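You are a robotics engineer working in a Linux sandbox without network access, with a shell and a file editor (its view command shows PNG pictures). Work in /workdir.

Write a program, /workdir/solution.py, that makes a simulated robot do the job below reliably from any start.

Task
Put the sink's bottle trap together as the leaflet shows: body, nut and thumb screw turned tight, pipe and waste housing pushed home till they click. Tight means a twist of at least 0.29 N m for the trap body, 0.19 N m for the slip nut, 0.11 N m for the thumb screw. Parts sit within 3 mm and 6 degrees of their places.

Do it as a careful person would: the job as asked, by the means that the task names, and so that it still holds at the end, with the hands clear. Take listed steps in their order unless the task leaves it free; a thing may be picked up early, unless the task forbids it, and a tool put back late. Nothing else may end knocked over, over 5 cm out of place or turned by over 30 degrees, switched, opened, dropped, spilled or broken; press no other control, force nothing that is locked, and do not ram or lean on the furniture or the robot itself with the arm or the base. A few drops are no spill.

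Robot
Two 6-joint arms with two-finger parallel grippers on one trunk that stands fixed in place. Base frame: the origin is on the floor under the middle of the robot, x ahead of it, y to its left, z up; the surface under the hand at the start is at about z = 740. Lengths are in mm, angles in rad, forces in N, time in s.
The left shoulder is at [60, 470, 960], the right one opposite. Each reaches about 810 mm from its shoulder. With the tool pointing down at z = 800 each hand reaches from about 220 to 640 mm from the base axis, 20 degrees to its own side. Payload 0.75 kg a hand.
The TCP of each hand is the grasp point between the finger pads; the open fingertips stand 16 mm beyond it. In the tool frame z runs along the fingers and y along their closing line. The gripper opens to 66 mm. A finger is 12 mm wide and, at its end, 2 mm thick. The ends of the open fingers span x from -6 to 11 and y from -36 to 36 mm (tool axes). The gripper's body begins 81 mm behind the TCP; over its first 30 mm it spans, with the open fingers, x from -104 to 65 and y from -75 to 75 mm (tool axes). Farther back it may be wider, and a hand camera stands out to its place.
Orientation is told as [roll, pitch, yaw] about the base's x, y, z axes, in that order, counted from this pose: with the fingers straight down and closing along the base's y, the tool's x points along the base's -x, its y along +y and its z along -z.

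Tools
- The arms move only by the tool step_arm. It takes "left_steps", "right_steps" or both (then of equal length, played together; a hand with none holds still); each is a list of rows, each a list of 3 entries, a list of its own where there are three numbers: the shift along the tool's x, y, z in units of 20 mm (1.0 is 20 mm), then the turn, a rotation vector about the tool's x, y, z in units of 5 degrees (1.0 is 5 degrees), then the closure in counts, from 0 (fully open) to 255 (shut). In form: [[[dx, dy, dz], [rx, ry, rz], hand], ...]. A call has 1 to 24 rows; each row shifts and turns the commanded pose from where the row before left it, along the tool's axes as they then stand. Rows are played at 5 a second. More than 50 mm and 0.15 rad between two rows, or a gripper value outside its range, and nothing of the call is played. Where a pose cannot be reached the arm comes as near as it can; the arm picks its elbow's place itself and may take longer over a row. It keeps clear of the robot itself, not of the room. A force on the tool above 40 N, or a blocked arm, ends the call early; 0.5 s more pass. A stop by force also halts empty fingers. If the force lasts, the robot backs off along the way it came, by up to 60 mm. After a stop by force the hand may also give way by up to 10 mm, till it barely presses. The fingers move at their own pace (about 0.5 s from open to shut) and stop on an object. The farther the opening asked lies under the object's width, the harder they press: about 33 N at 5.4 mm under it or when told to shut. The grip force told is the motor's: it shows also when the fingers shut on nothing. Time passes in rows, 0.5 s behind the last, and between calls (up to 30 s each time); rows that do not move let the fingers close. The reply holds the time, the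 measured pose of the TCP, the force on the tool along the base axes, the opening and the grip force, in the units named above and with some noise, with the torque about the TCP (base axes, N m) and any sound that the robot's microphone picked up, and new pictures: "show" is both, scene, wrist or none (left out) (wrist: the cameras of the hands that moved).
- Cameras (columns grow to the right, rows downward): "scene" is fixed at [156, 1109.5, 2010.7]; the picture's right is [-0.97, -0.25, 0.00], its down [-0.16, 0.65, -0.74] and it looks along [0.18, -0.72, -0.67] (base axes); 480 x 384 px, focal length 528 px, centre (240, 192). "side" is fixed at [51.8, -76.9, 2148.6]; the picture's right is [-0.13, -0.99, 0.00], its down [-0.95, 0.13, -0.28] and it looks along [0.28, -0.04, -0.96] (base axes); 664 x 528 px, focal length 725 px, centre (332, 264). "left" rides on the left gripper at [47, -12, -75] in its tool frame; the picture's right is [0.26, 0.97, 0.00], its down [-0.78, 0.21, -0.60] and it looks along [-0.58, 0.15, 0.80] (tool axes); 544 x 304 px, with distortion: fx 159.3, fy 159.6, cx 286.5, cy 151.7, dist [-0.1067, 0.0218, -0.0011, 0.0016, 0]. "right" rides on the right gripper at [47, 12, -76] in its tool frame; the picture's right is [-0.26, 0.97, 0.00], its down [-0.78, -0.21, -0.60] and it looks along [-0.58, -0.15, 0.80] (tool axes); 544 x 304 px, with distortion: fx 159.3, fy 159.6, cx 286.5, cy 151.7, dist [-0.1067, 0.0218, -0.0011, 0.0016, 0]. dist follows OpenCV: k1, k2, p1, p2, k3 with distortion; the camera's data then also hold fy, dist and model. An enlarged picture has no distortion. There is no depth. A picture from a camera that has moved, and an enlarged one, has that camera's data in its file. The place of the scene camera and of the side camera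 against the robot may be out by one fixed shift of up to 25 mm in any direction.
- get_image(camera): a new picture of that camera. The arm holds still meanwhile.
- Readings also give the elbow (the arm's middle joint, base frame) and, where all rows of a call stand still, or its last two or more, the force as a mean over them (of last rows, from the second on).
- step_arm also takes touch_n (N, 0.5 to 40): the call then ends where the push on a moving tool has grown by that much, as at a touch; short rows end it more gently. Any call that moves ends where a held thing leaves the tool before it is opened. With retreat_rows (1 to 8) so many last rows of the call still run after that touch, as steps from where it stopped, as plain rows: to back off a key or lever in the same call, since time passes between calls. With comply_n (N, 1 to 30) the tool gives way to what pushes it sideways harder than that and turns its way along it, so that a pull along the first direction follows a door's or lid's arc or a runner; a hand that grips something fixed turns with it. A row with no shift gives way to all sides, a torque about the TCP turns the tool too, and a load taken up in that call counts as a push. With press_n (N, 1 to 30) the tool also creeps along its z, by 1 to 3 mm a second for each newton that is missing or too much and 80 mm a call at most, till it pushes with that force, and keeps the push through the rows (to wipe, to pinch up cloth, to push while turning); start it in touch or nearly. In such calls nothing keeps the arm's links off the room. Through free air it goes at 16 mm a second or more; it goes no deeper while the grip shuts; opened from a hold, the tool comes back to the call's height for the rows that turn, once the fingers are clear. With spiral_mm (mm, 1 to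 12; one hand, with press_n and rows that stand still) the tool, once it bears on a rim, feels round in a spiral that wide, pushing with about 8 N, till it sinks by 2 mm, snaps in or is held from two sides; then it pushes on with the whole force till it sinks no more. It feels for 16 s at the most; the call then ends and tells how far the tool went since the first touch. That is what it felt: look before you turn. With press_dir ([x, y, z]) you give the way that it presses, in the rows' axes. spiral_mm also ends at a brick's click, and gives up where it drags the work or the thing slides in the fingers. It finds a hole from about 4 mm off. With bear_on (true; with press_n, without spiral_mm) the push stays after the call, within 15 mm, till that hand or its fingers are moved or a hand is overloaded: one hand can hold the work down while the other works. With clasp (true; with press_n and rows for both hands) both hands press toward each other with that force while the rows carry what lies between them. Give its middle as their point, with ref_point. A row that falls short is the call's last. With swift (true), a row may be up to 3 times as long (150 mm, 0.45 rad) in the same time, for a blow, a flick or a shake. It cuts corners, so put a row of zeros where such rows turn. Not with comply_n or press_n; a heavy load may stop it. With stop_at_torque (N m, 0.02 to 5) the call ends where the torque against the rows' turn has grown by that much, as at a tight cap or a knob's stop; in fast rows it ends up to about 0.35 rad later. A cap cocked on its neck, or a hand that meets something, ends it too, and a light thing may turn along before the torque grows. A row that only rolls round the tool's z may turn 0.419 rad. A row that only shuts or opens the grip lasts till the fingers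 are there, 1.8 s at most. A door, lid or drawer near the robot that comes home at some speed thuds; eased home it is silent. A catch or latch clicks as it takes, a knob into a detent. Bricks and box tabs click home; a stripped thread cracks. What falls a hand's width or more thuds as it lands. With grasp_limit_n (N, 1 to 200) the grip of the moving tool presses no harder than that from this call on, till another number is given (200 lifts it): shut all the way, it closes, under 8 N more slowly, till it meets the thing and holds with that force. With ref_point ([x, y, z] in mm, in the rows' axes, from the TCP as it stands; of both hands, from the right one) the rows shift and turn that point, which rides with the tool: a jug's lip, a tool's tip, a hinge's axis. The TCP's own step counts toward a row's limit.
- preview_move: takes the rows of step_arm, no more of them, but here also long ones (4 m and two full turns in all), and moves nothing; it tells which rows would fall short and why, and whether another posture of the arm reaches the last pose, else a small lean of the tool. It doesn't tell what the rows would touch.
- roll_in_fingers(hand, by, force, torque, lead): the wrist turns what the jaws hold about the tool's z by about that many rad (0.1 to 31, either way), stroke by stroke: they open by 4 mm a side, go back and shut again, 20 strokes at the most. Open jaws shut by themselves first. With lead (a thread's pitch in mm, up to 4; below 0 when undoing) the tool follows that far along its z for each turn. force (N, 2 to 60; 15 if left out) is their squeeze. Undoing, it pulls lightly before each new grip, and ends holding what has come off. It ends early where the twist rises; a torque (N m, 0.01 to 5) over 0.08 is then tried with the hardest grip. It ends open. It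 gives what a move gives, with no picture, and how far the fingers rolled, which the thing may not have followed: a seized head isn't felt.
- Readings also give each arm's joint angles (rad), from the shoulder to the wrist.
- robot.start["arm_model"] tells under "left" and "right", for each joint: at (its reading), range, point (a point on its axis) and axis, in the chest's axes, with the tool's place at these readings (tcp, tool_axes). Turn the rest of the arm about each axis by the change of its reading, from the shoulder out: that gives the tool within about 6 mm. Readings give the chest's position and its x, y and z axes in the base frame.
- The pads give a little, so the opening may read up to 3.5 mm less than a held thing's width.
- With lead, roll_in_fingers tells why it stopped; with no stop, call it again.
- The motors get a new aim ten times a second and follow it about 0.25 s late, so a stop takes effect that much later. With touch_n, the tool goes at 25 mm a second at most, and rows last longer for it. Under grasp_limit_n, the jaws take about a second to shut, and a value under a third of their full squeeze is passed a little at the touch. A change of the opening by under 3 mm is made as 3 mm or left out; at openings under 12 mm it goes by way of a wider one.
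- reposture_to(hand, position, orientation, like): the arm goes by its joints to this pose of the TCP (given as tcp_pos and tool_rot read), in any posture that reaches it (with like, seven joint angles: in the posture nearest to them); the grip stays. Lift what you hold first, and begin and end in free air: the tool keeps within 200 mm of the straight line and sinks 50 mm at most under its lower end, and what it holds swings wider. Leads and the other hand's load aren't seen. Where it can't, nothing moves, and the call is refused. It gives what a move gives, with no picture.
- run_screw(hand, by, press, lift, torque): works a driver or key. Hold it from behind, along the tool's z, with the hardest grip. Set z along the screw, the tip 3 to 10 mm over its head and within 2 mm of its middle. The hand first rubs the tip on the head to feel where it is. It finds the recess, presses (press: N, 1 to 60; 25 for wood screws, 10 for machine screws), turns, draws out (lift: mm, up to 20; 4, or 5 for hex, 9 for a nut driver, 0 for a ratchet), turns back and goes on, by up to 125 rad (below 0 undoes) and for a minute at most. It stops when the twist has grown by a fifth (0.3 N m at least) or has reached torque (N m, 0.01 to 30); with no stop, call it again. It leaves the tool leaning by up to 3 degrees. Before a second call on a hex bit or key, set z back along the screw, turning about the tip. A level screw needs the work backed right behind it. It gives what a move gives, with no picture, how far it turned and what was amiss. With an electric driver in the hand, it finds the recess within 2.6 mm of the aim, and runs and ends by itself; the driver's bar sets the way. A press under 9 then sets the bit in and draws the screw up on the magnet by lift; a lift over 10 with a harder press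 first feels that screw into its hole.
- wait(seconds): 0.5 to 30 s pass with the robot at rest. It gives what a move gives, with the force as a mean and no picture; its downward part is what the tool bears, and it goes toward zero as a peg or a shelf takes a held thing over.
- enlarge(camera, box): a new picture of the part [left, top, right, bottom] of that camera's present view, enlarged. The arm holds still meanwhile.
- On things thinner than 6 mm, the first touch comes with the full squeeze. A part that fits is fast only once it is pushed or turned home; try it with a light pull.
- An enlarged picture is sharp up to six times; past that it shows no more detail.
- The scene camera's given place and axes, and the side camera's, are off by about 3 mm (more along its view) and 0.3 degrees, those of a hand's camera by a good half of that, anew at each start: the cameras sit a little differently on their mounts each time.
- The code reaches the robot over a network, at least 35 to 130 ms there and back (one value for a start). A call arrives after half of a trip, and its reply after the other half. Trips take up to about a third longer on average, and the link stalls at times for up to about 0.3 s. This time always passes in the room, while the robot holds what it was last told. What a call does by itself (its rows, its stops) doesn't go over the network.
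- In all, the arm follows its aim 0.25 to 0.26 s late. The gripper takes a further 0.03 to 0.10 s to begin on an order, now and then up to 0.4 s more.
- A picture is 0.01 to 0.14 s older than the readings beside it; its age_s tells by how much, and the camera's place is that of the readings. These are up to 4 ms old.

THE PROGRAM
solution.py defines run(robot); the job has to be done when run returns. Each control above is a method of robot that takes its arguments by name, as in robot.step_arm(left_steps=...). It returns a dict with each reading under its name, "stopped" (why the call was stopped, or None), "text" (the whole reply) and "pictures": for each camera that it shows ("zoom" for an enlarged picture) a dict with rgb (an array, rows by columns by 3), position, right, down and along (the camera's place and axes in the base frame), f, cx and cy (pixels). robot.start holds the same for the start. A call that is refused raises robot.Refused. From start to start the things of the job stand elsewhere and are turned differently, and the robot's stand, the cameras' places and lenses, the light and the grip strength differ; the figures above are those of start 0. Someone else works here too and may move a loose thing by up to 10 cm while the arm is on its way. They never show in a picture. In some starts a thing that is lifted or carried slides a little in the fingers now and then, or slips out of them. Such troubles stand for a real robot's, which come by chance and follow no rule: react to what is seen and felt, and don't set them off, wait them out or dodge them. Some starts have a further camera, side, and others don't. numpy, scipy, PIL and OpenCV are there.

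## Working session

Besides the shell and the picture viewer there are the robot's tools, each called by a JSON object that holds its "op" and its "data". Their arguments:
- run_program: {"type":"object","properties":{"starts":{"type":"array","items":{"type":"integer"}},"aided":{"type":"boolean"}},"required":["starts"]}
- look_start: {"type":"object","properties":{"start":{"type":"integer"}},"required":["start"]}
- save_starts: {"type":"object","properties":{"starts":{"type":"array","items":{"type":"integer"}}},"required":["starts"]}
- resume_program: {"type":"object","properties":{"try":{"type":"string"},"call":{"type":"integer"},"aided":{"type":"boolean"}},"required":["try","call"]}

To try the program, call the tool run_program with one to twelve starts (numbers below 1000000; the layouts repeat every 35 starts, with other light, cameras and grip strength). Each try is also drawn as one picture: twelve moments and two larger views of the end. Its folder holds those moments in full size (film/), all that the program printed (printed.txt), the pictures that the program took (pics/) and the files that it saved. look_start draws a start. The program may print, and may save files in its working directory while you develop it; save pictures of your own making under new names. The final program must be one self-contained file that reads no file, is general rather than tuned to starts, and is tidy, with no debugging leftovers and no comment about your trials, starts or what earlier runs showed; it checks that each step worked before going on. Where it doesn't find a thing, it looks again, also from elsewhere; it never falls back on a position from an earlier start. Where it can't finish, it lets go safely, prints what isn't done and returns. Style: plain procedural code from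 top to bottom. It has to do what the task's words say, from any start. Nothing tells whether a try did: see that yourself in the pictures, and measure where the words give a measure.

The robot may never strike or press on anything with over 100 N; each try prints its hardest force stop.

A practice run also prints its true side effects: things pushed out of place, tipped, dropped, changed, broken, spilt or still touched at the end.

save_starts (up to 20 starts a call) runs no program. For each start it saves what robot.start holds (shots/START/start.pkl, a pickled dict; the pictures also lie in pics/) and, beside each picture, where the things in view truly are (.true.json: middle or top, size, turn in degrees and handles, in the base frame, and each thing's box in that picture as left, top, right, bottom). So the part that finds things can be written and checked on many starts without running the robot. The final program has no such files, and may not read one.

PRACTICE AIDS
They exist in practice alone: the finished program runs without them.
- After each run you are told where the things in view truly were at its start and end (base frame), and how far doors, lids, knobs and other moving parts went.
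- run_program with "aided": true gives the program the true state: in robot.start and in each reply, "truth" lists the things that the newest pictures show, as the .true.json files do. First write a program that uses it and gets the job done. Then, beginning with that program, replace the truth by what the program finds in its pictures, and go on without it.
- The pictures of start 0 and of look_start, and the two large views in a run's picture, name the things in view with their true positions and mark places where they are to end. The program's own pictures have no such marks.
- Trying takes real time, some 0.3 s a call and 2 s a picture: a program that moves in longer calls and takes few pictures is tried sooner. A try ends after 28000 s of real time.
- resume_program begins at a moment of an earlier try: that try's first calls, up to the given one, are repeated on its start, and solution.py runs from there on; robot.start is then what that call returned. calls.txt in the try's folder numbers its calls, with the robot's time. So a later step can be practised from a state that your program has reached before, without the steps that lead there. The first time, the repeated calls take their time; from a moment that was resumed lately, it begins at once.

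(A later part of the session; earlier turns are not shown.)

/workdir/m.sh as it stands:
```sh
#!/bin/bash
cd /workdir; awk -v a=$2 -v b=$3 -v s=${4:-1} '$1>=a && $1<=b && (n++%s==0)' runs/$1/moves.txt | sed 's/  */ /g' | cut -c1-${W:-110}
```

```bash
cd /workdir; cat build.sh; cat dev/dbg.py; head -30 runs/077_start5/o.txt | cut -c1-200
```

```text
#!/bin/bash
# ./build.sh            -> final;  ./build.sh exp.py -> with dev tools and an experiment
cd /workdir; cat src/[1-9]*.py > solution.py
if [ -n "$1" ]; then cat dev/dbg.py "$@" >> solution.py; fi
python -c "compile(open('solution.py').read(),'s','exec')"
# ======== dev only
import pickle, time, os, traceback, sys
DEV_LINE=sys._getframe().f_lineno
np.set_printoptions(linewidth=200, suppress=True, precision=2)
TRUE_NAMES={'trap bowl':'bowl','bowl seal':'seal','pipe washer':'washer','waste gasket':'gasket','slip nut':'nut','inlet pipe':'pipe','waste housing':'housing','waste strainer':'strainer','thumb screw':'screw','trap body':'body','trap board':'board','trap leaflet':'leaflet'}
VIEWS=[]; LOG=[]; TRUTH={}; CALLS=[0]; NOISY=[-9]
def say(*a):
    with open('o.txt','a') as f: print(*a,file=f)
class Spy:
    def __init__(s,robot): s.r=robot; s.start=robot.start; s.Refused=robot.Refused; s.eat(robot.start)
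    def eat(s,r):
        for t in r.get('truth') or []: TRUTH[TRUE_NAMES.get(t['name'],t['name'])]=t
    def __getattr__(s,n):
        def f(**k):
            CALLS[0]+=1
            r=getattr(s.r,n)(**k); s.eat(r)
            if n not in('enlarge','get_image'):
                x=[l for l in r['text'].split('\n') if not l.startswith(('right_','chest','left_','time','truth','stops so')) and 'joints allow' not in l]
                if x or r['stopped']:
                    if CALLS[0]>NOISY[0]+2 or r['stopped'] or 'heard' in r['text']: say('   !!',CALLS[0],*[l.replace('; the commanded pose is now the measured one','').replace(', approached as far as the arm can','') for l in x or [r['stopped']]])
                    NOISY[0]=CALLS[0]
                h=k.get('hand') or ('left' if 'left_steps' in k else 'right')
                note(r);state.aim[h]=PENDING[0];q=state.joints[h];c=read_joints(h,state.aim[h]);p=tool_pose(h)[:3,3];F=np.array(r[h+'_force']);b=bearing(h,p)
                LOG.append(dict(call=CALLS[0],hand=h,q=q,aim=state.aim[h],F=F,M=r[h+'_moment'],n=len(k.get(h+'_steps',[])),rows=k.get(h+'_steps'),stopped=r['stopped'],t=r['time']))
                with open('moves.txt','a') as g: print(CALLS[0],n[:4] if n!='step_arm' else '',h[0],len(k.get(h+'_steps',[])),f'r{reach(h,p):.1f} t{b*550:.1f} z{p[2]:.1f} F {F@heading(b):.0f} {F@heading(b+PI/2):.0f} {F[2]:.1f} Mz',r[h+'_moment'][2],'w',r[h+'_gripper_width'],r[h+'_grip_force'],f'q6 {q[5]:.2f} lag',*((q-c)*1e3).round().astype(int) if c is not None else '',*[f'{a}={b}' for a,b in k.items() if 'steps' not in a and n=='step_arm'],x or '',file=g)
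            return r
        return f
def _peek(r,h):
    q=np.array(r[h+'_joint angles'])[[0,1,3,4,5,6]];q[[0,3,5]]*=-SIDE[h];return q
PENDING=[None];_order=order
def order(hand,aim,control,/,**k): PENDING[0]=aim;return _order(hand,aim,control,**k)
_snapshot=snapshot
def snapshot(hand,box):
    v=_snapshot(hand,box); v.truth=dict(TRUTH); v.call=CALLS[0]; v.tag=[]; v.dots=[]; cv2.imwrite(f'v{v.call}.png',v.rgb[...,::-1])
    VIEWS.append(Record(**{k:x for k,x in vars(v).items() if k not in('rgb','maps')})); return v
def dump():
    pickle.dump(LOG,open('log.pkl','wb'))
    pickle.dump(dict(views=[{k:x for k,x in vars(v).items() if k!='maps'} for v in VIEWS],mount=state.mount,errors=state.errors,wood=state.wood,cov=state.errors_cov),open('views.pkl','wb'))
def outside(P,rad,cam=None):
    cam=cam or ('side' if 'side' in state.lens else 'scene');c=state.lens[cam];d=apply(inv(picture_pose(c)),P)
    u=c['f']*d[:2]/d[2]+[c['cx'],c['cy']];r=c['f']*rad/d[2]
    return state.robot.enlarge(camera=cam,box=[int(max(x,0)) for x in np.r_[u-r,u+r]])
def tr(n):
    t=TRUTH[n];return f"{n} {t['centre']} yaw {t['yaw']} tilt {t['tilt']} z {t['foot_top_z']}"
_edge_maps=edge_maps;_kept=[]
def edge_maps(view,scale):
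    if not any(v is view for v in _kept):
        _kept.append(view)
        if len(_kept)>2: _kept.pop(0).maps={}
    return _edge_maps(view,scale)
def _dots(view,shape,pose):
    try: view.__dict__.setdefault('dots',[]).append(project(view,clear_outline(view,shape,pose,1.5,())[0]).astype(np.float32))
    except Exception: pass
def desc(n):
    t=state.things[n];P=pose_of(t);s=f"{n} at {P[:3,3].round(1)} tilt {np.degrees(angle(P[:3,2],Z)):.1f}"
    if t.hand: O=own_pose(t);s+=f" in hand {O[:3,3].round(1)} axis {(O[:3,2]*57.3).round(1)}"
    return s
_match=match;LAST=[]
def match(view,thing,others=()):
    s=_match(view,thing,others);LAST.append(s);del LAST[:-30];return s
_sight=sight
def sight(view,name,spread=None,guesses=()):
    del LAST[:];old=state.things[name];ok=_sight(view,name,spread,guesses);LAST[1:]=sorted(LAST[1:],key=lambda s:s.support)[-1:];view.tag.append(name+('' if ok else '?'));t=state.things[name]
    _dots(view,t.shape,t.sightings[-1].pose if ok else LAST[-1].pose)
    say(f"#{view.call} {view.hand[0]} sight {'ok' if ok else 'FAIL'}{' new' if t is not old else ''}",' '.join(f's{s.support:.2f} h{s.share:.2f} x{s.surprise:.0f}' for s in LAST),desc(name));return ok
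_identify=identify
def identify(hand,place,names,*a):
    before=set(state.things);ok=_identify(hand,place,names,*a);say(f'#{CALLS[0]} identify',place.round(),set(state.things)-before or 'NOTHING');return ok
def checkpoint(tag):
    say(f'== checkpoint {tag} call {CALLS[0]} t {state.reply["time"]}')
    pickle.dump(({k:v for k,v in vars(state).items() if k not in('robot',)},CALLS[0],TRUTH),open(f'cp_{tag}.pkl','wb'))
def restore(robot):
    """Loads the checkpoint whose readings match this start, if any."""
    import glob
    if robot.start['time']==0: _start_up(Spy(robot));return False
    for f in sorted(glob.glob('/workdir/runs/*/cp_*.pkl'),reverse=True):
        o=open(os.path.dirname(f)+'/o.txt').read();tag=os.path.basename(f)[3:-4]
        t=[float(l.split()[-1]) for l in o.split('\n') if l.startswith(f'== checkpoint {tag} ')]
        if not t or abs(t[-1]-robot.start['time'])>40: continue
        d,c,T=pickle.load(open(f,'rb'))
        if all(norm(np.subtract(d['reply'][h+'_tcp_pos'],robot.start[h+'_tcp_pos']))<.9 for h in HANDS):
            vars(state).update(d);state.heard="";CALLS[0]=c;TRUTH.update(T);state.robot=Spy(robot);note(robot.start);say('restored',f);upgrade();return True
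    raise RuntimeError('no checkpoint %s %s'%(robot.start['time'],robot.start['left_tcp_pos']))
_steer=steer
def steer(hand,tip,target,*a,**k):
    c=CALLS[0];ok=_steer(hand,tip,target,*a,**k);m=apply(tool_pose(hand),tip)-target;q=state.joints[hand][0]
    say(f'#{CALLS[0]} {hand[0]} steer {CALLS[0]-c} steps {"ok" if ok else "HIT"} rad {m@heading(q):.1f} tan {m@heading(q+PI/2):.1f} z {m[2]:.1f} F {state.reply[hand+"_force"]} reach {reach(hand,target):.0f}');return ok
_pick=pick
def pick(hand,name,grip):
    T=pose_of(state.things[name])@grip.pose;say(f'#{CALLS[0]} PICK {name} {hand} w {grip.width} wall {grip.wall} tilt {np.degrees(angle(T[:3,2],-Z)):.0f} slant {T[2,1]:.2f} cost {grip.cost:.2f}')
    _pick(hand,name,grip);say('   width',state.width[hand],state.reply[hand+'_grip_force'])
def photo(hand,P,rad,tag):
    v=picture_of(hand,P,rad);v.tag.append(tag);return v
def turn_no(first):
    import glob
    return len([d for d in glob.glob('/workdir/runs/*/film.png') if int(d.split('/')[3][:3])>=first])
def inhand(hand,name,tag,z0=10):
    v=photo(hand,apply(tool_pose(hand),Z*z0),42,tag);best=None
    for z in (z0-4,z0,z0+4):
        for p in (-.5,-.25,0,.25,.5):
            s=_match(v,new_thing(name,frame(rot(Y*(PI+p)),[1,0,z])@shift(-SHAPES[name].middle),[2,1,3,.05,.12,.05],hand))
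            if best is None or s.support>best.support: best=s
    O=camera_mount(hand)@best.pose;return f's{best.support:.2f} mid {apply(O,SHAPES[name].middle).round(1)} ax {(O[:2,2]*57.3).round()}'
def S(seat): return f'seat {seat[:3,3].round(1)} tilt {np.degrees(angle(seat[:3,2],Z)):.1f} bowl {stack_pose()[:3,3].round(1)}'
def upgrade():
    state.holds=dict(HOLDS);state.heard=""
    if not isinstance(getattr(state,'grip',None),dict): g=getattr(state,'grip',None);state.grip={h:g if held_by(h) else None for h in HANDS}
_back_off=back_off
def back_off(hand,*a,**k):
    c=len(LOG);p=apply(tool_pose(hand),FINGERTIPS);w=approach_way(tool_pose(hand));_back_off(hand,*a,**k);q=state.joints[hand][0]
    D=np.array([apply(tool_pose(hand,l['q']),FINGERTIPS)-p for l in LOG[c:]]);D-=np.outer(D@w,w)
    if np.abs(D[:-1]).max()>2: say(f'#{CALLS[0]} back_off rad',(D@heading(q)).round(1),'tan',np.abs(D[:-1]@heading(q+PI/2)).max().round(1))
def cp(tag): pause('right');checkpoint(tag)
_stroke=stroke
def stroke(*a):
    c=len(LOG);ok=_stroke(*a);say(f'#{CALLS[0]} stroke',ok,f'drag {state.drag}',' '.join(f"{l['q'][5]:.2f}:{l['M'][2]:.2f}" for l in LOG[c:]),'w',state.width['right']);return ok
def T(*ns): state.robot.get_image(camera='scene');say('   T',*[tr(n) for n in ns])
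def resync(hand):
    for k in range(8):
        if not slide(hand,Z*(3 if k%4<2 else -3),touch_n=.5): return
    say('no resync')
_press=press
def press(hand,*a):
    c=len(LOG);p=tool_pose(hand)[:3,3];ok=_press(hand,*a);h=heading(state.joints[hand][0])
    say(f'#{CALLS[0]} press',ok,' '.join(f"{l['F'][2]:.0f}:{(tool_pose(hand,l['q'])[:3,3]-p)@h:.1f}/{tool_pose(hand,l['q'])[2,3]-p[2]:.1f}" for l in LOG[c:]));return ok

def tru(n): return tr(n) if n in TRUTH else n+' ?'
_recover=recover;NREC=[0]
def recover(trouble,keep):
    say(f'#{CALLS[0]} TROUBLE',trouble,'>'.join(f.name for f in traceback.extract_tb(trouble.__traceback__)[1:] if f.lineno<DEV_LINE))
    if TRUTH:
        for c in ('scene','side'):
            if c in state.lens: state.robot.get_image(camera=c)
        say('   T',*[tru(n) for n in {'bowl',getattr(trouble,'name','bowl'),list(STEPS)[len(state.done)]}])
    state.trouble=(getattr(trouble,'name',None),str(trouble));cp(f't{CALLS[0]}');state.trouble=None;dump();_recover(trouble,keep)
_seat_of=seat_of
def seat_of(name):
    s=_seat_of(name);say(f'#{CALLS[0]} SEAT',name,S(s));return s
_carry_out=carry_out
def carry_out(name):
    if name in state.done: return
    _carry_out(name);cp(name);dump()
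    if name==LAST_STEP: raise Trouble('enough')
_survey=survey
def survey():
    if not hasattr(state,'board'): _survey();cp('survey')
    elif getattr(state,'trouble',None):
        n,t=state.trouble;state.trouble=None;_recover(Lost(n) if n else Trouble(t),1)
_put_down=put_down
def put_down(hand,name,pose):
    say(f'#{CALLS[0]} PUT {name} at',pose[:3,3].round(),'lean',np.degrees(angle(pose[:3,2],Z)).round());_put_down(hand,name,pose)
_steady=steady
def steady(name):
    _steady(name);g=state.grip[HELPER];say(f'#{CALLS[0]} STEADY h {g.height} lift {g.lift} w {state.width[HELPER]}')
_start_up=start_up;_run=run;LAST_STEP=None
def start_up(robot): pass
def run(robot):
    try: restore(robot);_run(state.robot);say('END done',len(state.done),'t',state.reply['time'],'cpu',time.process_time().__round__())
    except Exception: say('EXC',traceback.format_exc()[-900:]);print('EXC')
    finally: dump()
#0 TROUBLE 'bowl' place_bowl
   T bowl [432.0, -97.0, 773.0] yaw 31.0 tilt 0 z [752.0, 795.0]
== checkpoint t2 call 3 t 0.9
#21 TROUBLE 'left' recover>search>pick_out>candidates>coloured_like
   T bowl [432.0, -97.0, 773.0] yaw 31.0 tilt 0 z [752.0, 795.0]
== checkpoint t23 call 24 t 27.9
#42 TROUBLE 'left' recover>search>pick_out>candidates>coloured_like
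   T bowl [432.0, -97.0, 773.0] yaw 31.0 tilt 0 z [752.0, 795.0]
== checkpoint t44 call 45 t 55.2
#63 TROUBLE 'left' recover>search>pick_out>candidates>coloured_like
   T bowl [432.0, -97.0, 773.0] yaw 31.0 tilt 0 z [752.0, 795.0]
== checkpoint t65 call 66 t 82.5
#84 TROUBLE 'left' recover>search>pick_out>candidates>coloured_like
   T bowl [432.0, -97.0, 773.0] yaw 31.0 tilt 0 z [752.0, 795.0]
== checkpoint t86 call 87 t 110.0
#105 TROUBLE 'left' recover>search>pick_out>candidates>coloured_like
   T bowl [432.0, -97.0, 773.0] yaw 31.0 tilt 0 z [752.0, 795.0]
== checkpoint t107 call 108 t 137.3
END done 0 t 167.5 cpu 4
```

```bash
cd /workdir && sed -i "s/if not hasattr(state,'board'): _survey/if not state.things: _survey/" dev/dbg.py && rm -rf runs/077_start*/cp_*.pkl && echo "LAST_STEP='seal'" > dev/full.py && ./build.sh dev/full.py
```

```text
(no output)
```

{"op": "run_program", "data": {"starts": [12], "aided": true}}

```text
start 12: the program ran to its end; ended at 473 s after 339 calls; force stops 0; side effects: none; picture: runs/078_start12/film.png
truly, at the start (base frame, mm): trap bowl middle [436.0, -169.0, 773.0], turned -139.0 degrees; bowl seal middle [436.0, -31.0, 763.0], turned -89.0 degrees; pipe washer middle [433.0, 59.0, 765.0], turned -89.0 degrees; waste gasket middle [442.0, -291.0, 764.0], turned -89.0 degrees; waste strainer middle [407.0, -398.0, 758.0], turned -33.0 degrees; trap body middle [637.0, -23.0, 777.0], turned 57.0 degrees; slip nut middle [482.0, 206.0, 761.0], turned 128.0 degrees; inlet pipe middle [601.0, -192.0, 770.0], turned 154.0 degrees; waste housing middle [556.0, -420.0, 771.0], turned -162.0 degrees; thumb screw middle [536.0, -506.0, 764.0], turned -162.0 degrees; trap board middle [499.0, -160.0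, 754.0], turned -89.0 degrees
truly, at the end (base frame, mm): trap bowl middle [369.0, -164.0, 773.0], turned -137.0 degrees; bowl seal middle [369.0, -165.0, 784.0], turned 104.0 degrees; pipe washer middle [434.0, 58.0, 765.0], turned -89.0 degrees; waste gasket middle [443.0, -292.0, 764.0], turned -89.0 degrees; waste strainer middle [407.0, -399.0, 758.0], turned -33.0 degrees; trap body middle [638.0, -22.0, 777.0], turned 57.0 degrees; slip nut middle [482.0, 206.0, 761.0], turned 128.0 degrees; inlet pipe middle [601.0, -193.0, 770.0], turned 153.0 degrees; waste housing middle [556.0, -421.0, 771.0], turned -162.0 degrees; thumb screw middle [537.0, -508.0, 764.0], turned -162.0 degrees
Gave up, as enough. Not fitted: body, washer, nut, pipe, housing, gasket, strainer, screw
```

```bash
cd /workdir; sed -n '/checkpoint bowl/,$p' runs/078_start12/o.txt | cut -c1-170; : > dev/full.py; ./build.sh dev/full.py; python -m pyflakes solution.py 2>&1 | head -5; python - <<'E'
# undefined names check
import ast,builtins,symtable
src=''.join(open(f).read() for f in sorted(__import__('glob').glob('/workdir/src/[1-9]*.py')))
g={};exec(compile(src,'s','exec'),g)
def walk(t):
    for s in t.get_symbols():
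        if s.is_global() and s.is_referenced() and s.get_name() not in g and not hasattr(builtins,s.get_name()): print('UNDEF',t.get_name(),s.get_name())
    for c in t.get_children(): walk(c)
walk(symtable.symtable(src,'s','exec'))
import re
print('unused',[n for n in g if not n.startswith('_') and len(re.findall(r'\b'+n+r'\b',src))<2])
E
```

```text
== checkpoint bowl call 154 t 279.7
#158 r sight ok s0.79 h1.00 x1 s0.79 h1.00 x0 seal at [439.2 -32.6 761.6] tilt 0.3
#168 r steer 10 steps ok rad -1.1 tan -0.2 z -0.6 F [0.2, 0.1, 2.4] reach 579
#169 r sight ok s0.78 h1.00 x2 s0.78 h1.00 x0 seal at [439.3 -32.8 761.7] tilt 0.3
#176 r steer 7 steps ok rad -1.1 tan -0.1 z -0.1 F [1.4, 1.3, 3.1] reach 579
   !! 185 stopped in row 2 (right hand): the held thing left the tool
#193 back_off rad [ 1.1  1.8  3.1  3.2  4.9  1.  -2. ] tan 0.6
#194 r sight ok s0.78 h1.00 x1 s0.78 h1.00 x15 seal at [438.5 -32.5 761.7] tilt 0.6
#198 r sight ok s0.79 h1.00 x1 s0.79 h1.00 x0 seal at [438.3 -32.7 761.7] tilt 0.5
#205 r steer 7 steps ok rad -0.6 tan -0.3 z 0.6 F [1.9, 1.0, 2.6] reach 578
#206 r sight ok s0.79 h1.00 x1 s0.79 h1.00 x0 seal at [438.4 -32.6 761.5] tilt 0.4
#213 r steer 7 steps ok rad -0.2 tan -0.1 z -0.2 F [-0.1, -0.5, 2.8] reach 578
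   !! 222 stopped in row 3 (right hand): the held thing left the tool
#230 back_off rad [ 1.   1.   1.5  1.8  2.8  2.1 -0.8] tan 1.3
#231 r sight ok new s0.52 h0.80 x4 s0.83 h1.00 x18 seal at [435.6 -30.6 761.1] tilt 18.8
#231 PICK seal right w 3.5 wall 26.75 tilt 13 slant 0.14 cost 0.78
#235 r sight ok s0.82 h0.79 x1 s0.81 h0.79 x0 seal at [435.4 -31.1 761.7] tilt 19.1
#245 r steer 10 steps ok rad 0.1 tan -0.2 z -0.7 F [-0.3, -0.5, 2.1] reach 565
#246 r sight ok s0.82 h0.76 x0 s0.82 h0.76 x0 seal at [435.4 -31.  761.6] tilt 19.2
#256 r steer 10 steps ok rad 0.5 tan -1.0 z 0.7 F [1.6, -0.1, 2.8] reach 563
#266 back_off rad [ 0.7  1.4  2.8  2.3  4.8  2.1 -0.3 -0.1 -3.8] tan 2.9
#267 r sight ok s0.79 h0.56 x3 s0.79 h0.56 x3 seal at [431.4 -25.  823.8] tilt 15.2 in hand [  3.5 -27.1  16. ] axis [  0.1  -3.  -57.2]
   width 2.8 32.9
#272 r sight ok s0.80 h0.56 x0 s0.80 h0.56 x0 seal at [ 370.  -165.5  831.2] tilt 0.1 in hand [  3.4 -27.2  16.1] axis [  0.1  -2.9 -57.2]
#272 r sight ok s0.79 h0.70 x5 s0.79 h0.70 x0 bowl at [ 371.9 -166.   752.6] tilt 0.2
#280 r steer 8 steps ok rad -0.4 tan -0.2 z 0.6 F [1.1, 1.2, 2.5] reach 435
#288 back_off rad [ 1.3  3.4  3.1  3.7  4.3  1.5 -2.7] tan 1.5
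#290 r sight ok s0.76 h0.90 x0 s0.76 h0.90 x0 bowl at [ 371.9 -166.   752.1] tilt 0.1
#290 r sight ok s0.79 h0.87 x9 s0.80 h0.86 x3 seal at [ 371.4 -166.5  790.2] tilt 5.3
#292 r sight ok s0.80 h0.91 x0 bowl at [ 372.  -166.   752.2] tilt 0.1
#292 r sight ok s0.79 h1.00 x1 s0.79 h1.00 x0 seal at [ 371.2 -166.7  791.2] tilt 5.8
#292 SEAT seal seat [-0.8 -0.7 39.1] tilt 5.8 bowl [ 372.  -166.   752.2]
#297 r sight ok s0.79 h0.73 x1 s0.79 h0.73 x0 bowl at [ 372.2 -166.   752.1] tilt 0.1
#310 r steer 13 steps ok rad 3.1 tan -0.4 z 0.6 F [1.1, 1.5, 6.7] reach 436
#325 press None 11:0.5/-0.9 16:0.3/-1.0 12:-4.1/-7.9 10:-4.7/-9.4 13:-6.6/-11.7 16:-6.3/-11.6 18:-6.2/-11.6 22:-5.6/-11.6 24:-5.3/-11.6 25:-4.9/-11.7 28:-4.5/-11.9 31:-3.
#333 back_off rad [ 2.6  4.2  3.3  3.8  3.4  4.8 -0.5] tan 0.7
#335 r sight ok s0.79 h0.81 x0 s0.79 h0.81 x0 bowl at [ 373.3 -166.2  752.1] tilt 0.1
#335 r sight ok s0.81 h0.73 x0 s0.81 h0.73 x9 seal at [ 372.9 -166.7  781.5] tilt 0.3
#337 r sight ok s0.80 h0.94 x0 bowl at [ 373.2 -166.2  752.3] tilt 0.1
#337 r sight ok s0.79 h0.48 x1 s0.79 h0.47 x0 seal at [ 372.7 -166.8  781.9] tilt 0.3
#337 SEAT seal seat [-0.6 -0.6 29.7] tilt 0.3 bowl [ 373.2 -166.2  752.2]
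== checkpoint seal call 338 t 470.0
END done 2 t 473.4 cpu 56
python3.13: No module named pyflakes
UNDEF top hand
UNDEF top ring
UNDEF top radius
UNDEF top name
UNDEF top xs
UNDEF top ys
UNDEF top z
UNDEF top x
UNDEF top y
unused ['run']
```

```bash
cd /workdir && ./m.sh 078_start12 176 188 | cut -c1-150; ./m.sh 078_start12 213 224 | cut -c1-150
```

```text
176 r 1 r575.8 t470.7 z773.2 F 2 -0 3.1 Mz -0.07 w 66.0 0.1 q6 -0.65 lag 0 4 -20 -26 16 19 
177 r 3 r576.1 t470.9 z772.7 F 1 1 3.5 Mz -0.02 w 56.1 3.5 q6 -0.66 lag 0 5 -18 -20 11 12 grasp_limit_n=3 
178 r 3 r576.1 t470.9 z772.6 F 1 0 3.7 Mz -0.01 w 55.7 9.2 q6 -0.66 lag 0 5 -18 -21 11 12 grasp_limit_n=9 
179 r 1 r575.5 t471.2 z772.9 F 4 -1 -1.3 Mz 0.01 w 55.7 8.2 q6 -0.66 lag -1 24 -17 -19 12 12 
180 r 1 r575.4 t471.2 z772.9 F 3 0 -3.3 Mz -0.05 w 55.7 8.6 q6 -0.66 lag 0 29 -16 -19 12 12 
181 r 1 r575.2 t470.6 z773.0 F 4 0 -4.0 Mz -0.04 w 55.7 8.7 q6 -0.66 lag -1 33 -16 -23 13 10 
182 r 1 r576.4 t470.8 z776.9 F 10 0 -3.2 Mz -0.07 w 55.1 12.0 q6 -0.66 lag -1 31 -14 -21 11 10 
183 r 1 r575.9 t470.4 z778.6 F 4 -0 -5.1 Mz 0.1 w 54.8 11.0 q6 -0.66 lag -1 33 -14 -24 10 10 
184 r 1 r574.7 t470.4 z780.6 F 5 -1 -4.2 Mz 0.07 w 54.0 12.2 q6 -0.66 lag -2 34 -13 -23 15 9 
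185 r 3 r568.9 t467.5 z785.2 F -8 1 -0.3 Mz -0.05 w 48.0 0.0 q6 -0.68 lag 6 56 -55 -23 27 22 ['stopped in row 
186 r 3 r568.3 t467.4 z785.0 F -6 -0 0.5 Mz 0.06 w 66.0 0.0 q6 -0.68 lag 1 0 -1 -5 4 0 grasp_limit_n=200 
187 r 1 r569.3 t467.5 z786.0 F -4 2 -2.4 Mz -0.05 w 66.0 0.1 q6 -0.67 lag 1 10 2 -3 0 1 
188 r 1 r570.0 t467.4 z786.8 F 1 0 -3.2 Mz -0.03 w 66.0 0.0 q6 -0.67 lag 1 15 0 -3 -1 1 
213 r 1 r576.3 t471.0 z772.9 F -0 -0 2.8 Mz -0.03 w 66.0 0.0 q6 -0.97 lag -3 -9 -8 -7 -2 2 
214 r 3 r576.8 t471.5 z772.3 F 1 -1 3.5 Mz -0.04 w 56.6 4.0 q6 -0.97 lag -2 -7 -9 -5 -4 2 grasp_limit_n=3 
215 r 3 r577.0 t471.6 z772.3 F 4 -2 5.9 Mz 0.16 w 56.4 8.9 q6 -0.97 lag -2 -7 -9 -5 -5 2 grasp_limit_n=9 
216 r 1 r576.7 t471.6 z772.4 F 1 -0 -2.6 Mz -0.09 w 56.4 9.5 q6 -0.97 lag -3 13 -7 -3 -7 0 
217 r 1 r576.7 t471.6 z772.8 F 2 -0 -3.4 Mz 0.06 w 56.3 8.6 q6 -0.97 lag -3 18 -9 -3 -4 -1 
218 r 1 r576.9 t471.6 z772.9 F 14 -2 -4.9 Mz 0.06 w 56.3 9.2 q6 -0.97 lag -3 22 -7 -2 -7 -1 
219 r 1 r575.8 t471.9 z774.9 F 5 -1 -4.4 Mz 0.04 w 55.7 11.2 q6 -0.97 lag -3 23 -7 -3 2 0 
220 r 1 r574.7 t472.2 z776.7 F 0 0 -4.9 Mz 0.02 w 55.5 10.8 q6 -0.97 lag -3 22 -2 -1 3 -3 
221 r 1 r575.5 t471.6 z778.9 F -1 1 -5.2 Mz 0.03 w 51.8 0.6 q6 -0.97 lag -3 22 1 -1 0 -5 
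222 r 3 r566.3 t465.3 z787.5 F -8 -0 -0.7 Mz 0.08 w 49.9 0.1 q6 -1.00 lag 6 19 -8 -7 5 3 ['stopped in row 3 (r
223 r 3 r566.1 t465.1 z787.6 F 0 0 -0.1 Mz -0.02 w 65.9 0.2 q6 -1.00 lag 0 0 0 -1 1 0 grasp_limit_n=200 
224 r 1 r567.1 t465.5 z788.4 F -5 2 -1.1 Mz -0.05 w 65.9 0.1 q6 -1.00 lag 0 9 2 0 -2 0 
```

{"op": "run_program", "data": {"starts": [5,7,8,10,12,13,15,16,18,19,2,11], "aided": true}}

```text
start 5: the program ran to its end; ended at 2173 s after 1620 calls; force stops 0; side effects: none; picture: runs/079_start5/film.png
truly, at the start (base frame, mm): trap bowl middle [432.0, -97.0, 773.0], turned 31.0 degrees; bowl seal middle [390.0, 67.0, 763.0], turned -89.0 degrees; pipe washer middle [388.0, 157.0, 765.0], turned -89.0 degrees; waste gasket middle [394.0, -193.0, 764.0], turned -89.0 degrees; waste strainer middle [498.0, -315.0, 758.0], turned 6.0 degrees; trap body middle [544.0, 114.0, 777.0], turned -104.0 degrees; slip nut middle [428.0, 293.0, 761.0], turned 155.0 degrees; inlet pipe middle [607.0, -169.0, 768.0], turned 100.0 degrees; waste housing middle [345.0, -380.0, 771.0], turned -132.0 degrees; thumb screw middle [318.0, -284.0, 764.0], turned 37.0 degrees; trap board middle [452.0, -62.0, 754.0], turned -89.0 degrees
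truly, at the end (base frame, mm): trap bowl middle [304.0, -104.0, 773.0], turned -133.0 degrees; bowl seal middle [305.0, -105.0, 783.0], turned 109.0 degrees; pipe washer middle [304.0, -105.0, 864.0], turned -154.0 degrees; waste gasket middle [304.0, -105.0, 934.0], turned 35.0 degrees; waste strainer middle [304.0, -105.0, 932.0], turned 52.0 degrees; trap body middle [305.0, -116.0, 824.0], turned -86.0 degrees; slip nut middle [304.0, -104.0, 861.0], turned -80.0 degrees; inlet pipe middle [304.0, -104.0, 868.0], turned -29.0 degrees; waste housing middle [304.0, -104.0, 916.0], turned -87.0 degrees; thumb screw middle [304.0, -104.0, 933.0], turned 169.0 degrees
At the nut: the nut is not where it was.
At the screw: the screw is not where it was.

start 7: the program ran to its end; ended at 2619 s after 2090 calls; force stops 0; side effects: none; picture: runs/079_start7/film.png
truly, at the start (base frame, mm): trap bowl middle [405.0, -5.0, 773.0], turned 68.0 degrees; bowl seal middle [395.0, 115.0, 763.0], turned -91.0 degrees; pipe washer middle [396.0, 205.0, 765.0], turned -91.0 degrees; waste gasket middle [390.0, -145.0, 764.0], turned -91.0 degrees; waste strainer middle [388.0, -425.0, 746.0], turned -2.0 degrees; trap body middle [568.0, 114.0, 777.0], turned -161.0 degrees; slip nut middle [550.0, 334.0, 761.0], turned 143.0 degrees; inlet pipe middle [572.0, -74.0, 770.0], turned 126.0 degrees; waste housing middle [537.0, -267.0, 771.0], turned -96.0 degrees; thumb screw middle [515.0, -341.0, 764.0], turned -128.0 degrees; trap board middle [452.0, -16.0, 754.0], turned -91.0 degrees
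truly, at the end (base frame, mm): trap bowl middle [341.0, -197.0, 773.0], turned 14.0 degrees; bowl seal middle [342.0, -197.0, 783.0], turned -112.0 degrees; pipe washer middle [341.0, -197.0, 864.0], turned 136.0 degrees; waste gasket middle [342.0, -197.0, 934.0], turned -47.0 degrees; waste strainer middle [341.0, -196.0, 932.0], turned -46.0 degrees; trap body middle [345.0, -208.0, 824.0], turned -70.0 degrees; slip nut middle [341.0, -197.0, 861.0], turned 124.0 degrees; inlet pipe middle [341.0, -197.0, 868.0], turned -27.0 degrees; waste housing middle [341.0, -197.0, 916.0], turned -81.0 degrees; thumb screw middle [341.0, -197.0, 933.0], turned -35.0 degrees
At the nut: the nut is tight before it is home.
At the screw: the screw does not go in.

start 8: the program ran to its end; ended at 3048 s after 2308 calls; force stops 0; side effects: tp pipe is still touched; picture: runs/079_start8/film.png
truly, at the start (base frame, mm): trap bowl middle [434.0, -14.0, 773.0], turned -167.0 degrees; bowl seal middle [385.0, 164.0, 763.0], turned -90.0 degrees; pipe washer middle [385.0, 254.0, 765.0], turned -90.0 degrees; waste gasket middle [384.0, -96.0, 764.0], turned -90.0 degrees; waste strainer middle [518.0, -277.0, 758.0], turned 25.0 degrees; trap body middle [558.0, 146.0, 777.0], turned 110.0 degrees; slip nut middle [392.0, 343.0, 761.0], turned -164.0 degrees; inlet pipe middle [581.0, -93.0, 770.0], turned 97.0 degrees; waste housing middle [334.0, -281.0, 771.0], turned 172.0 degrees; thumb screw middle [331.0, -204.0, 764.0], turned -61.0 degrees; trap board middle [444.0, 34.0, 754.0], turned -90.0 degrees
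truly, at the end (base frame, mm): trap bowl middle [264.0, -62.0, 773.0], turned -126.0 degrees; bowl seal middle [256.0, -61.0, 780.0], turned 82.0 degrees; pipe washer middle [196.0, -61.0, 833.0], turned 108.0 degrees; waste gasket middle [145.0, -60.0, 882.0], turned -134.0 degrees; waste strainer middle [146.0, -60.0, 879.0], turned -70.0 degrees; trap body middle [218.0, -61.0, 798.0], turned 174.0 degrees; slip nut middle [199.0, -61.0, 832.0], turned -124.0 degrees; inlet pipe middle [194.0, -61.0, 836.0], turned 35.0 degrees; waste housing middle [158.0, -60.0, 869.0], turned 62.0 degrees; thumb screw middle [146.0, -60.0, 880.0], turned -54.0 degrees
At the washer: the washer is not where it was.
At the screw: the screw is not where it was.
At the screw: the screw is not where it was.
At the screw: the bowl is not where it was.
At the screw: the screw is not where it was.
At the screw: cannot find the screw.
At the screw: cannot find the screw.
At the screw: cannot find the screw.
Gave up, as cannot find the screw. Not fitted: screw

start 10: the program ran to its end; ended at 346 s after 150 calls; force stops 0; side effects: none; picture: runs/079_start10/film.png
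truly, at the start (base frame, mm): trap bowl middle [440.0, 90.0, 773.0], turned 165.0 degrees; bowl seal middle [438.0, 210.0, 763.0], turned -90.0 degrees; pipe washer middle [438.0, 300.0, 765.0], turned -90.0 degrees; waste gasket middle [438.0, -50.0, 764.0], turned -90.0 degrees; waste strainer middle [347.0, -169.0, 758.0], turned 175.0 degrees; trap body middle [625.0, 280.0, 777.0], turned -136.0 degrees; slip nut middle [512.0, 313.0, 761.0], turned 95.0 degrees; inlet pipe middle [659.0, 133.0, 768.0], turned 92.0 degrees; waste housing middle [601.0, -185.0, 771.0], turned 6.0 degrees; thumb screw middle [410.0, -194.0, 764.0], turned -145.0 degrees; trap board middle [498.0, 80.0, 754.0], turned -90.0 degrees
truly, at the end (base frame, mm): trap bowl middle [440.0, 90.0, 773.0], turned 165.0 degrees; bowl seal middle [438.0, 210.0, 763.0], turned -90.0 degrees; pipe washer middle [438.0, 300.0, 765.0], turned -90.0 degrees; waste gasket middle [438.0, -50.0, 764.0], turned -90.0 degrees; waste strainer middle [347.0, -169.0, 758.0], turned 175.0 degrees; trap body middle [625.0, 280.0, 777.0], turned -136.0 degrees; slip nut middle [512.0, 313.0, 761.0], turned 95.0 degrees; inlet pipe middle [659.0, 133.0, 768.0], turned 92.0 degrees; waste housing middle [601.0, -185.0, 771.0], turned 6.0 degrees; thumb screw middle [410.0, -194.0, 764.0], turned -145.0 degrees
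Gave up, as a part cannot be looked at closely. Not fitted: seal, body, washer, nut, pipe, housing, gasket, strainer, screw

start 12: the program ran to its end; ended at 2212 s after 1683 calls; force stops 0; side effects: none; picture: runs/079_start12/film.png
truly, at the start (base frame, mm): trap bowl middle [436.0, -169.0, 773.0], turned -139.0 degrees; bowl seal middle [436.0, -31.0, 763.0], turned -89.0 degrees; pipe washer middle [433.0, 59.0, 765.0], turned -89.0 degrees; waste gasket middle [442.0, -291.0, 764.0], turned -89.0 degrees; waste strainer middle [407.0, -398.0, 758.0], turned -33.0 degrees; trap body middle [637.0, -23.0, 777.0], turned 57.0 degrees; slip nut middle [482.0, 206.0, 761.0], turned 128.0 degrees; inlet pipe middle [601.0, -192.0, 770.0], turned 154.0 degrees; waste housing middle [556.0, -420.0, 771.0], turned -162.0 degrees; thumb screw middle [536.0, -506.0, 764.0], turned -162.0 degrees; trap board middle [499.0, -160.0, 754.0], turned -89.0 degrees
truly, at the end (base frame, mm): trap bowl middle [352.0, -163.0, 773.0], turned -52.0 degrees; bowl seal middle [353.0, -163.0, 783.0], turned -99.0 degrees; pipe washer middle [421.0, -171.0, 755.0], turned -12.0 degrees; waste gasket middle [352.0, -163.0, 934.0], turned -23.0 degrees; waste strainer middle [352.0, -163.0, 932.0], turned -21.0 degrees; trap body middle [357.0, -173.0, 824.0], turned -64.0 degrees; slip nut middle [352.0, -163.0, 861.0], turned -12.0 degrees; inlet pipe middle [352.0, -163.0, 868.0], turned -5.0 degrees; waste housing middle [352.0, -163.0, 916.0], turned -136.0 degrees; thumb screw middle [352.0, -163.0, 933.0], turned 150.0 degrees

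start 13: the program ran to its end; ended at 2296 s after 1714 calls; force stops 0; side effects: none; picture: runs/079_start13/film.png
truly, at the start (base frame, mm): trap bowl middle [407.0, -100.0, 773.0], turned 28.0 degrees; bowl seal middle [382.0, 45.0, 763.0], turned -90.0 degrees; pipe washer middle [382.0, 135.0, 765.0], turned -90.0 degrees; waste gasket middle [383.0, -215.0, 764.0], turned -90.0 degrees; waste strainer middle [564.0, -320.0, 758.0], turned -15.0 degrees; trap body middle [585.0, -4.0, 777.0], turned -50.0 degrees; slip nut middle [447.0, 261.0, 761.0], turned 117.0 degrees; inlet pipe middle [601.0, -225.0, 770.0], turned -2.0 degrees; waste housing middle [291.0, -317.0, 771.0], turned 153.0 degrees; thumb screw middle [543.0, -393.0, 764.0], turned 44.0 degrees; trap board middle [443.0, -85.0, 754.0], turned -90.0 degrees
truly, at the end (base frame, mm): trap bowl middle [295.0, -87.0, 773.0], turned 128.0 degrees; bowl seal middle [296.0, -87.0, 783.0], turned -24.0 degrees; pipe washer middle [295.0, -87.0, 864.0], turned -95.0 degrees; waste gasket middle [295.0, -86.0, 934.0], turned -23.0 degrees; waste strainer middle [295.0, -87.0, 932.0], turned 0.0 degrees; trap body middle [299.0, -98.0, 824.0], turned -72.0 degrees; slip nut middle [295.0, -87.0, 861.0], turned -125.0 degrees; inlet pipe middle [295.0, -87.0, 868.0], turned -65.0 degrees; waste housing middle [295.0, -87.0, 916.0], turned -158.0 degrees; thumb screw middle [295.0, -87.0, 933.0], turned -169.0 degrees
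At the seal: the seal is not where it was.
At the body: the body is not where it was.

start 15: the program ran to its end; ended at 2163 s after 1643 calls; force stops 0; side effects: none; picture: runs/079_start15/film.png
truly, at the start (base frame, mm): trap bowl middle [507.0, 5.0, 773.0], turned 63.0 degrees; bowl seal middle [438.0, 118.0, 763.0], turned -88.0 degrees; pipe washer middle [435.0, 208.0, 765.0], turned -88.0 degrees; waste gasket middle [448.0, -142.0, 764.0], turned -88.0 degrees; waste strainer middle [585.0, -324.0, 758.0], turned -8.0 degrees; trap body middle [633.0, 128.0, 777.0], turned 169.0 degrees; slip nut middle [452.0, 306.0, 761.0], turned 79.0 degrees; inlet pipe middle [644.0, -23.0, 770.0], turned 51.0 degrees; waste housing middle [357.0, -272.0, 771.0], turned 97.0 degrees; thumb screw middle [655.0, -243.0, 764.0], turned 128.0 degrees; trap board middle [503.0, -10.0, 754.0], turned -88.0 degrees
truly, at the end (base frame, mm): trap bowl middle [357.0, -159.0, 773.0], turned -14.0 degrees; bowl seal middle [358.0, -159.0, 783.0], turned -52.0 degrees; pipe washer middle [358.0, -159.0, 864.0], turned -71.0 degrees; waste gasket middle [356.0, -159.0, 934.0], turned -13.0 degrees; waste strainer middle [357.0, -160.0, 932.0], turned 5.0 degrees; trap body middle [363.0, -169.0, 824.0], turned -63.0 degrees; slip nut middle [357.0, -159.0, 861.0], turned 38.0 degrees; inlet pipe middle [357.0, -159.0, 868.0], turned -59.0 degrees; waste housing middle [357.0, -159.0, 916.0], turned 99.0 degrees; thumb screw middle [357.0, -159.0, 933.0], turned 179.0 degrees
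At the pipe: the pipe is not where it was.

start 16: the program ran to its end; ended at 2373 s after 1713 calls; force stops 0; side effects: none; picture: runs/079_start16/film.png
truly, at the start (base frame, mm): trap bowl middle [449.0, 37.0, 773.0], turned 116.0 degrees; bowl seal middle [404.0, 146.0, 763.0], turned -89.0 degrees; pipe washer middle [403.0, 236.0, 765.0], turned -89.0 degrees; waste gasket middle [410.0, -114.0, 764.0], turned -89.0 degrees; waste strainer middle [540.0, -288.0, 758.0], turned -101.0 degrees; trap body middle [541.0, 12.0, 777.0], turned 110.0 degrees; slip nut middle [468.0, 326.0, 761.0], turned 43.0 degrees; inlet pipe middle [628.0, 118.0, 768.0], turned -96.0 degrees; waste housing middle [629.0, -208.0, 771.0], turned -54.0 degrees; thumb screw middle [453.0, -354.0, 764.0], turned 99.0 degrees; trap board middle [467.0, 17.0, 754.0], turned -89.0 degrees
truly, at the end (base frame, mm): trap bowl middle [333.0, -213.0, 773.0], turned 72.0 degrees; bowl seal middle [334.0, -214.0, 783.0], turned -3.0 degrees; pipe washer middle [333.0, -213.0, 864.0], turned 17.0 degrees; waste gasket middle [333.0, -214.0, 934.0], turned 2.0 degrees; waste strainer middle [333.0, -213.0, 932.0], turned -72.0 degrees; trap body middle [339.0, -223.0, 824.0], turned -62.0 degrees; slip nut middle [333.0, -213.0, 861.0], turned -88.0 degrees; inlet pipe middle [333.0, -213.0, 868.0], turned 29.0 degrees; waste housing middle [333.0, -213.0, 916.0], turned -90.0 degrees; thumb screw middle [333.0, -213.0, 933.0], turned 123.0 degrees
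At the washer: the washer is not where it was.

start 18: the program ran to its end; ended at 2009 s after 1524 calls; force stops 0; side effects: none; picture: runs/079_start18/film.png
truly, at the start (base frame, mm): trap bowl middle [505.0, -96.0, 773.0], turned -54.0 degrees; bowl seal middle [448.0, -4.0, 763.0], turned -90.0 degrees; pipe washer middle [449.0, 86.0, 765.0], turned -90.0 degrees; waste gasket middle [447.0, -264.0, 764.0], turned -90.0 degrees; waste strainer middle [378.0, -382.0, 758.0], turned -154.0 degrees; trap body middle [632.0, -5.0, 777.0], turned 46.0 degrees; slip nut middle [448.0, 177.0, 761.0], turned -51.0 degrees; inlet pipe middle [582.0, -128.0, 770.0], turned -105.0 degrees; waste housing middle [473.0, -356.0, 771.0], turned -161.0 degrees; thumb screw middle [509.0, -516.0, 764.0], turned -151.0 degrees; trap board middle [507.0, -135.0, 754.0], turned -90.0 degrees
truly, at the end (base frame, mm): trap bowl middle [361.0, -157.0, 773.0], turned 11.0 degrees; bowl seal middle [360.0, -157.0, 783.0], turned 108.0 degrees; pipe washer middle [361.0, -157.0, 864.0], turned -62.0 degrees; waste gasket middle [362.0, -157.0, 934.0], turned 43.0 degrees; waste strainer middle [361.0, -157.0, 932.0], turned -123.0 degrees; trap body middle [366.0, -168.0, 824.0], turned -68.0 degrees; slip nut middle [361.0, -157.0, 861.0], turned -107.0 degrees; inlet pipe middle [361.0, -157.0, 868.0], turned -52.0 degrees; waste housing middle [361.0, -157.0, 916.0], turned -136.0 degrees; thumb screw middle [361.0, -157.0, 933.0], turned 122.0 degrees

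start 19: the program ran to its end; ended at 231 s after 93 calls; force stops 0; side effects: none; picture: runs/079_start19/film.png
truly, at the start (base frame, mm): trap bowl middle [497.0, 88.0, 773.0], turned -102.0 degrees; bowl seal middle [390.0, 181.0, 763.0], turned -91.0 degrees; pipe washer middle [392.0, 271.0, 765.0], turned -91.0 degrees; waste gasket middle [384.0, -79.0, 764.0], turned -91.0 degrees; waste strainer middle [351.0, -209.0, 758.0], turned -81.0 degrees; trap body middle [567.0, 189.0, 777.0], turned -8.0 degrees; slip nut middle [307.0, 287.0, 761.0], turned -80.0 degrees; inlet pipe middle [591.0, -15.0, 770.0], turned -11.0 degrees; waste housing middle [557.0, -241.0, 771.0], turned -94.0 degrees; thumb screw middle [489.0, -262.0, 764.0], turned 159.0 degrees; trap board middle [447.0, 50.0, 754.0], turned -91.0 degrees
truly, at the end (base frame, mm): trap bowl middle [497.0, 88.0, 773.0], turned -102.0 degrees; bowl seal middle [390.0, 181.0, 763.0], turned -91.0 degrees; pipe washer middle [392.0, 271.0, 765.0], turned -91.0 degrees; waste gasket middle [384.0, -79.0, 764.0], turned -91.0 degrees; waste strainer middle [351.0, -209.0, 758.0], turned -81.0 degrees; trap body middle [567.0, 189.0, 777.0], turned -8.0 degrees; slip nut middle [307.0, 287.0, 761.0], turned -80.0 degrees; inlet pipe middle [591.0, -15.0, 770.0], turned -11.0 degrees; waste housing middle [557.0, -241.0, 771.0], turned -94.0 degrees; thumb screw middle [489.0, -262.0, 764.0], turned 159.0 degrees
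Gave up, as the right arm was stopped on its way. Not fitted: seal, body, washer, nut, pipe, housing, gasket, strainer, screw

start 2: the program ran to its end; ended at 2296 s after 1706 calls; force stops 0; side effects: none; picture: runs/079_start2/film.png
truly, at the start (base frame, mm): trap bowl middle [432.0, -35.0, 773.0], turned 178.0 degrees; bowl seal middle [401.0, 68.0, 763.0], turned -90.0 degrees; pipe washer middle [402.0, 158.0, 765.0], turned -90.0 degrees; waste gasket middle [400.0, -192.0, 764.0], turned -90.0 degrees; waste strainer middle [406.0, -438.0, 758.0], turned -145.0 degrees; trap body middle [520.0, -118.0, 777.0], turned -107.0 degrees; slip nut middle [588.0, 216.0, 761.0], turned 115.0 degrees; inlet pipe middle [609.0, -261.0, 769.0], turned -84.0 degrees; waste housing middle [352.0, -348.0, 771.0], turned -160.0 degrees; thumb screw middle [491.0, -402.0, 764.0], turned 10.0 degrees; trap board middle [461.0, -62.0, 754.0], turned -90.0 degrees
truly, at the end (base frame, mm): trap bowl middle [310.0, -127.0, 773.0], turned 81.0 degrees; bowl seal middle [310.0, -127.0, 783.0], turned 81.0 degrees; pipe washer middle [309.0, -127.0, 864.0], turned -107.0 degrees; waste gasket middle [309.0, -127.0, 934.0], turned 116.0 degrees; waste strainer middle [310.0, -127.0, 932.0], turned -119.0 degrees; trap body middle [312.0, -139.0, 824.0], turned -77.0 degrees; slip nut middle [310.0, -127.0, 861.0], turned 119.0 degrees; inlet pipe middle [310.0, -127.0, 868.0], turned -27.0 degrees; waste housing middle [310.0, -127.0, 916.0], turned -142.0 degrees; thumb screw middle [310.0, -127.0, 933.0], turned -84.0 degrees
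At the screw: the screw is not where it was.
At the screw: the screw is not where it was.

start 11: the program ran to its end; ended at 2446 s after 1940 calls; force stops 0; side effects: none; picture: runs/079_start11/film.png
truly, at the start (base frame, mm): trap bowl middle [406.0, -98.0, 773.0], turned -54.0 degrees; bowl seal middle [381.0, 30.0, 763.0], turned -89.0 degrees; pipe washer middle [379.0, 120.0, 765.0], turned -89.0 degrees; waste gasket middle [386.0, -230.0, 764.0], turned -89.0 degrees; waste strainer middle [512.0, -476.0, 758.0], turned 137.0 degrees; trap body middle [542.0, 94.0, 777.0], turned 70.0 degrees; slip nut middle [451.0, 233.0, 761.0], turned 110.0 degrees; inlet pipe middle [595.0, -273.0, 769.0], turned -81.0 degrees; waste housing middle [570.0, -351.0, 771.0], turned 81.0 degrees; thumb screw middle [393.0, -399.0, 764.0], turned 99.0 degrees; trap board middle [443.0, -99.0, 754.0], turned -89.0 degrees
truly, at the end (base frame, mm): trap bowl middle [318.0, -130.0, 773.0], turned 60.0 degrees; bowl seal middle [318.0, -131.0, 783.0], turned -164.0 degrees; pipe washer middle [318.0, -130.0, 864.0], turned -11.0 degrees; waste gasket middle [319.0, -130.0, 934.0], turned 172.0 degrees; waste strainer middle [319.0, -130.0, 932.0], turned -179.0 degrees; trap body middle [320.0, -142.0, 824.0], turned -80.0 degrees; slip nut middle [318.0, -130.0, 861.0], turned -141.0 degrees; inlet pipe middle [318.0, -130.0, 868.0], turned 108.0 degrees; waste housing middle [318.0, -130.0, 916.0], turned 129.0 degrees; thumb screw middle [318.0, -130.0, 933.0], turned -108.0 degrees
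At the screw: the fingers did not get round the screw.
```

```bash
cd /workdir; cp -r src tmp/src_079; grep -n "identify\|!!\|TROUBLE\|EXC" runs/079_start10/o.txt | cut -c1-150 | tail -32; echo; tail -8 runs/079_start19/o.txt | cut -c1-250; tail -4 runs/079_start19/moves.txt | cut -c1-400
```

```text
7:#25 identify [428. 291. 765.] {'washer'}
14:#51 identify [447. -35. 769.] {'gasket'}
16:#56 identify [444. 213. 753.] {'seal'}
18:#61 identify [ 402. -193.  756.] {'screw'}
20:#65 identify [ 339. -170.  759.] {'strainer'}
22:#70 identify [634. 296. 785.] {'body'}
26:#78 identify [515. 319. 765.] {'bowl'}
28:#82 identify [663. 140. 775.] {'pipe'}
30:#87 identify [ 592. -187.  774.] {'housing'}
37:#105 identify [451.  93. 770.] NOTHING
44:#140 identify [448.  97. 774.] NOTHING
48:#149 identify [445.  64. 750.] {'nut'}

#79 identify [586.  -5. 769.] {'pipe'}
#84 l sight ok s0.84 h1.00 x1 nut at [315.7 289.7 752.8] tilt 0.2
#84 identify [315. 289. 762.] {'nut'}
#89 r sight ok s0.83 h1.00 x2 housing at [ 557.1 -231.4  750.9] tilt 0.4
#89 identify [ 555. -232.  773.] {'housing'}
#91 r sight ok s0.80 h1.00 x2 bowl at [502.2  88.7 752.1] tilt 0.1
   !! 92 right hand out of reach: row 1 (row 1: joint 2 at its end (1 is at the shoulder); short by 6.0 mm and 0.0 rad)
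END done 0 t 231.0 cpu 52
88  r 10 r544.3 t292.7 z852.8 F 11 2 -2.3 Mz -0.16 w 66.0 0.1 q6 -0.23 lag -4 22 -14 16 2 -2 
90  r 12 r692.3 t471.7 z873.1 F -5 1 1.4 Mz 0.09 w 66.0 0.2 q6 0.28 lag -7 80 -177 -2 90 1 
92  r 6 r692.4 t462.0 z873.1 F -6 -1 1.7 Mz 0.08 w 66.0 0.0 q6 0.28 lag 75 184 -465 -332 256 274 ['right hand out of reach, approached as far as the arm can: row 1 (row 1: joint 2 at its end (1 is at the shoulder); short by 6.0 mm and 0.0 rad)']
93  r 24 r217.1 t-42.5 z1115.3 F 6 1 3.8 Mz -0.14 w 66.0 0.1 q6 -0.02 lag -26 -22 39 25 -20 -19 
```

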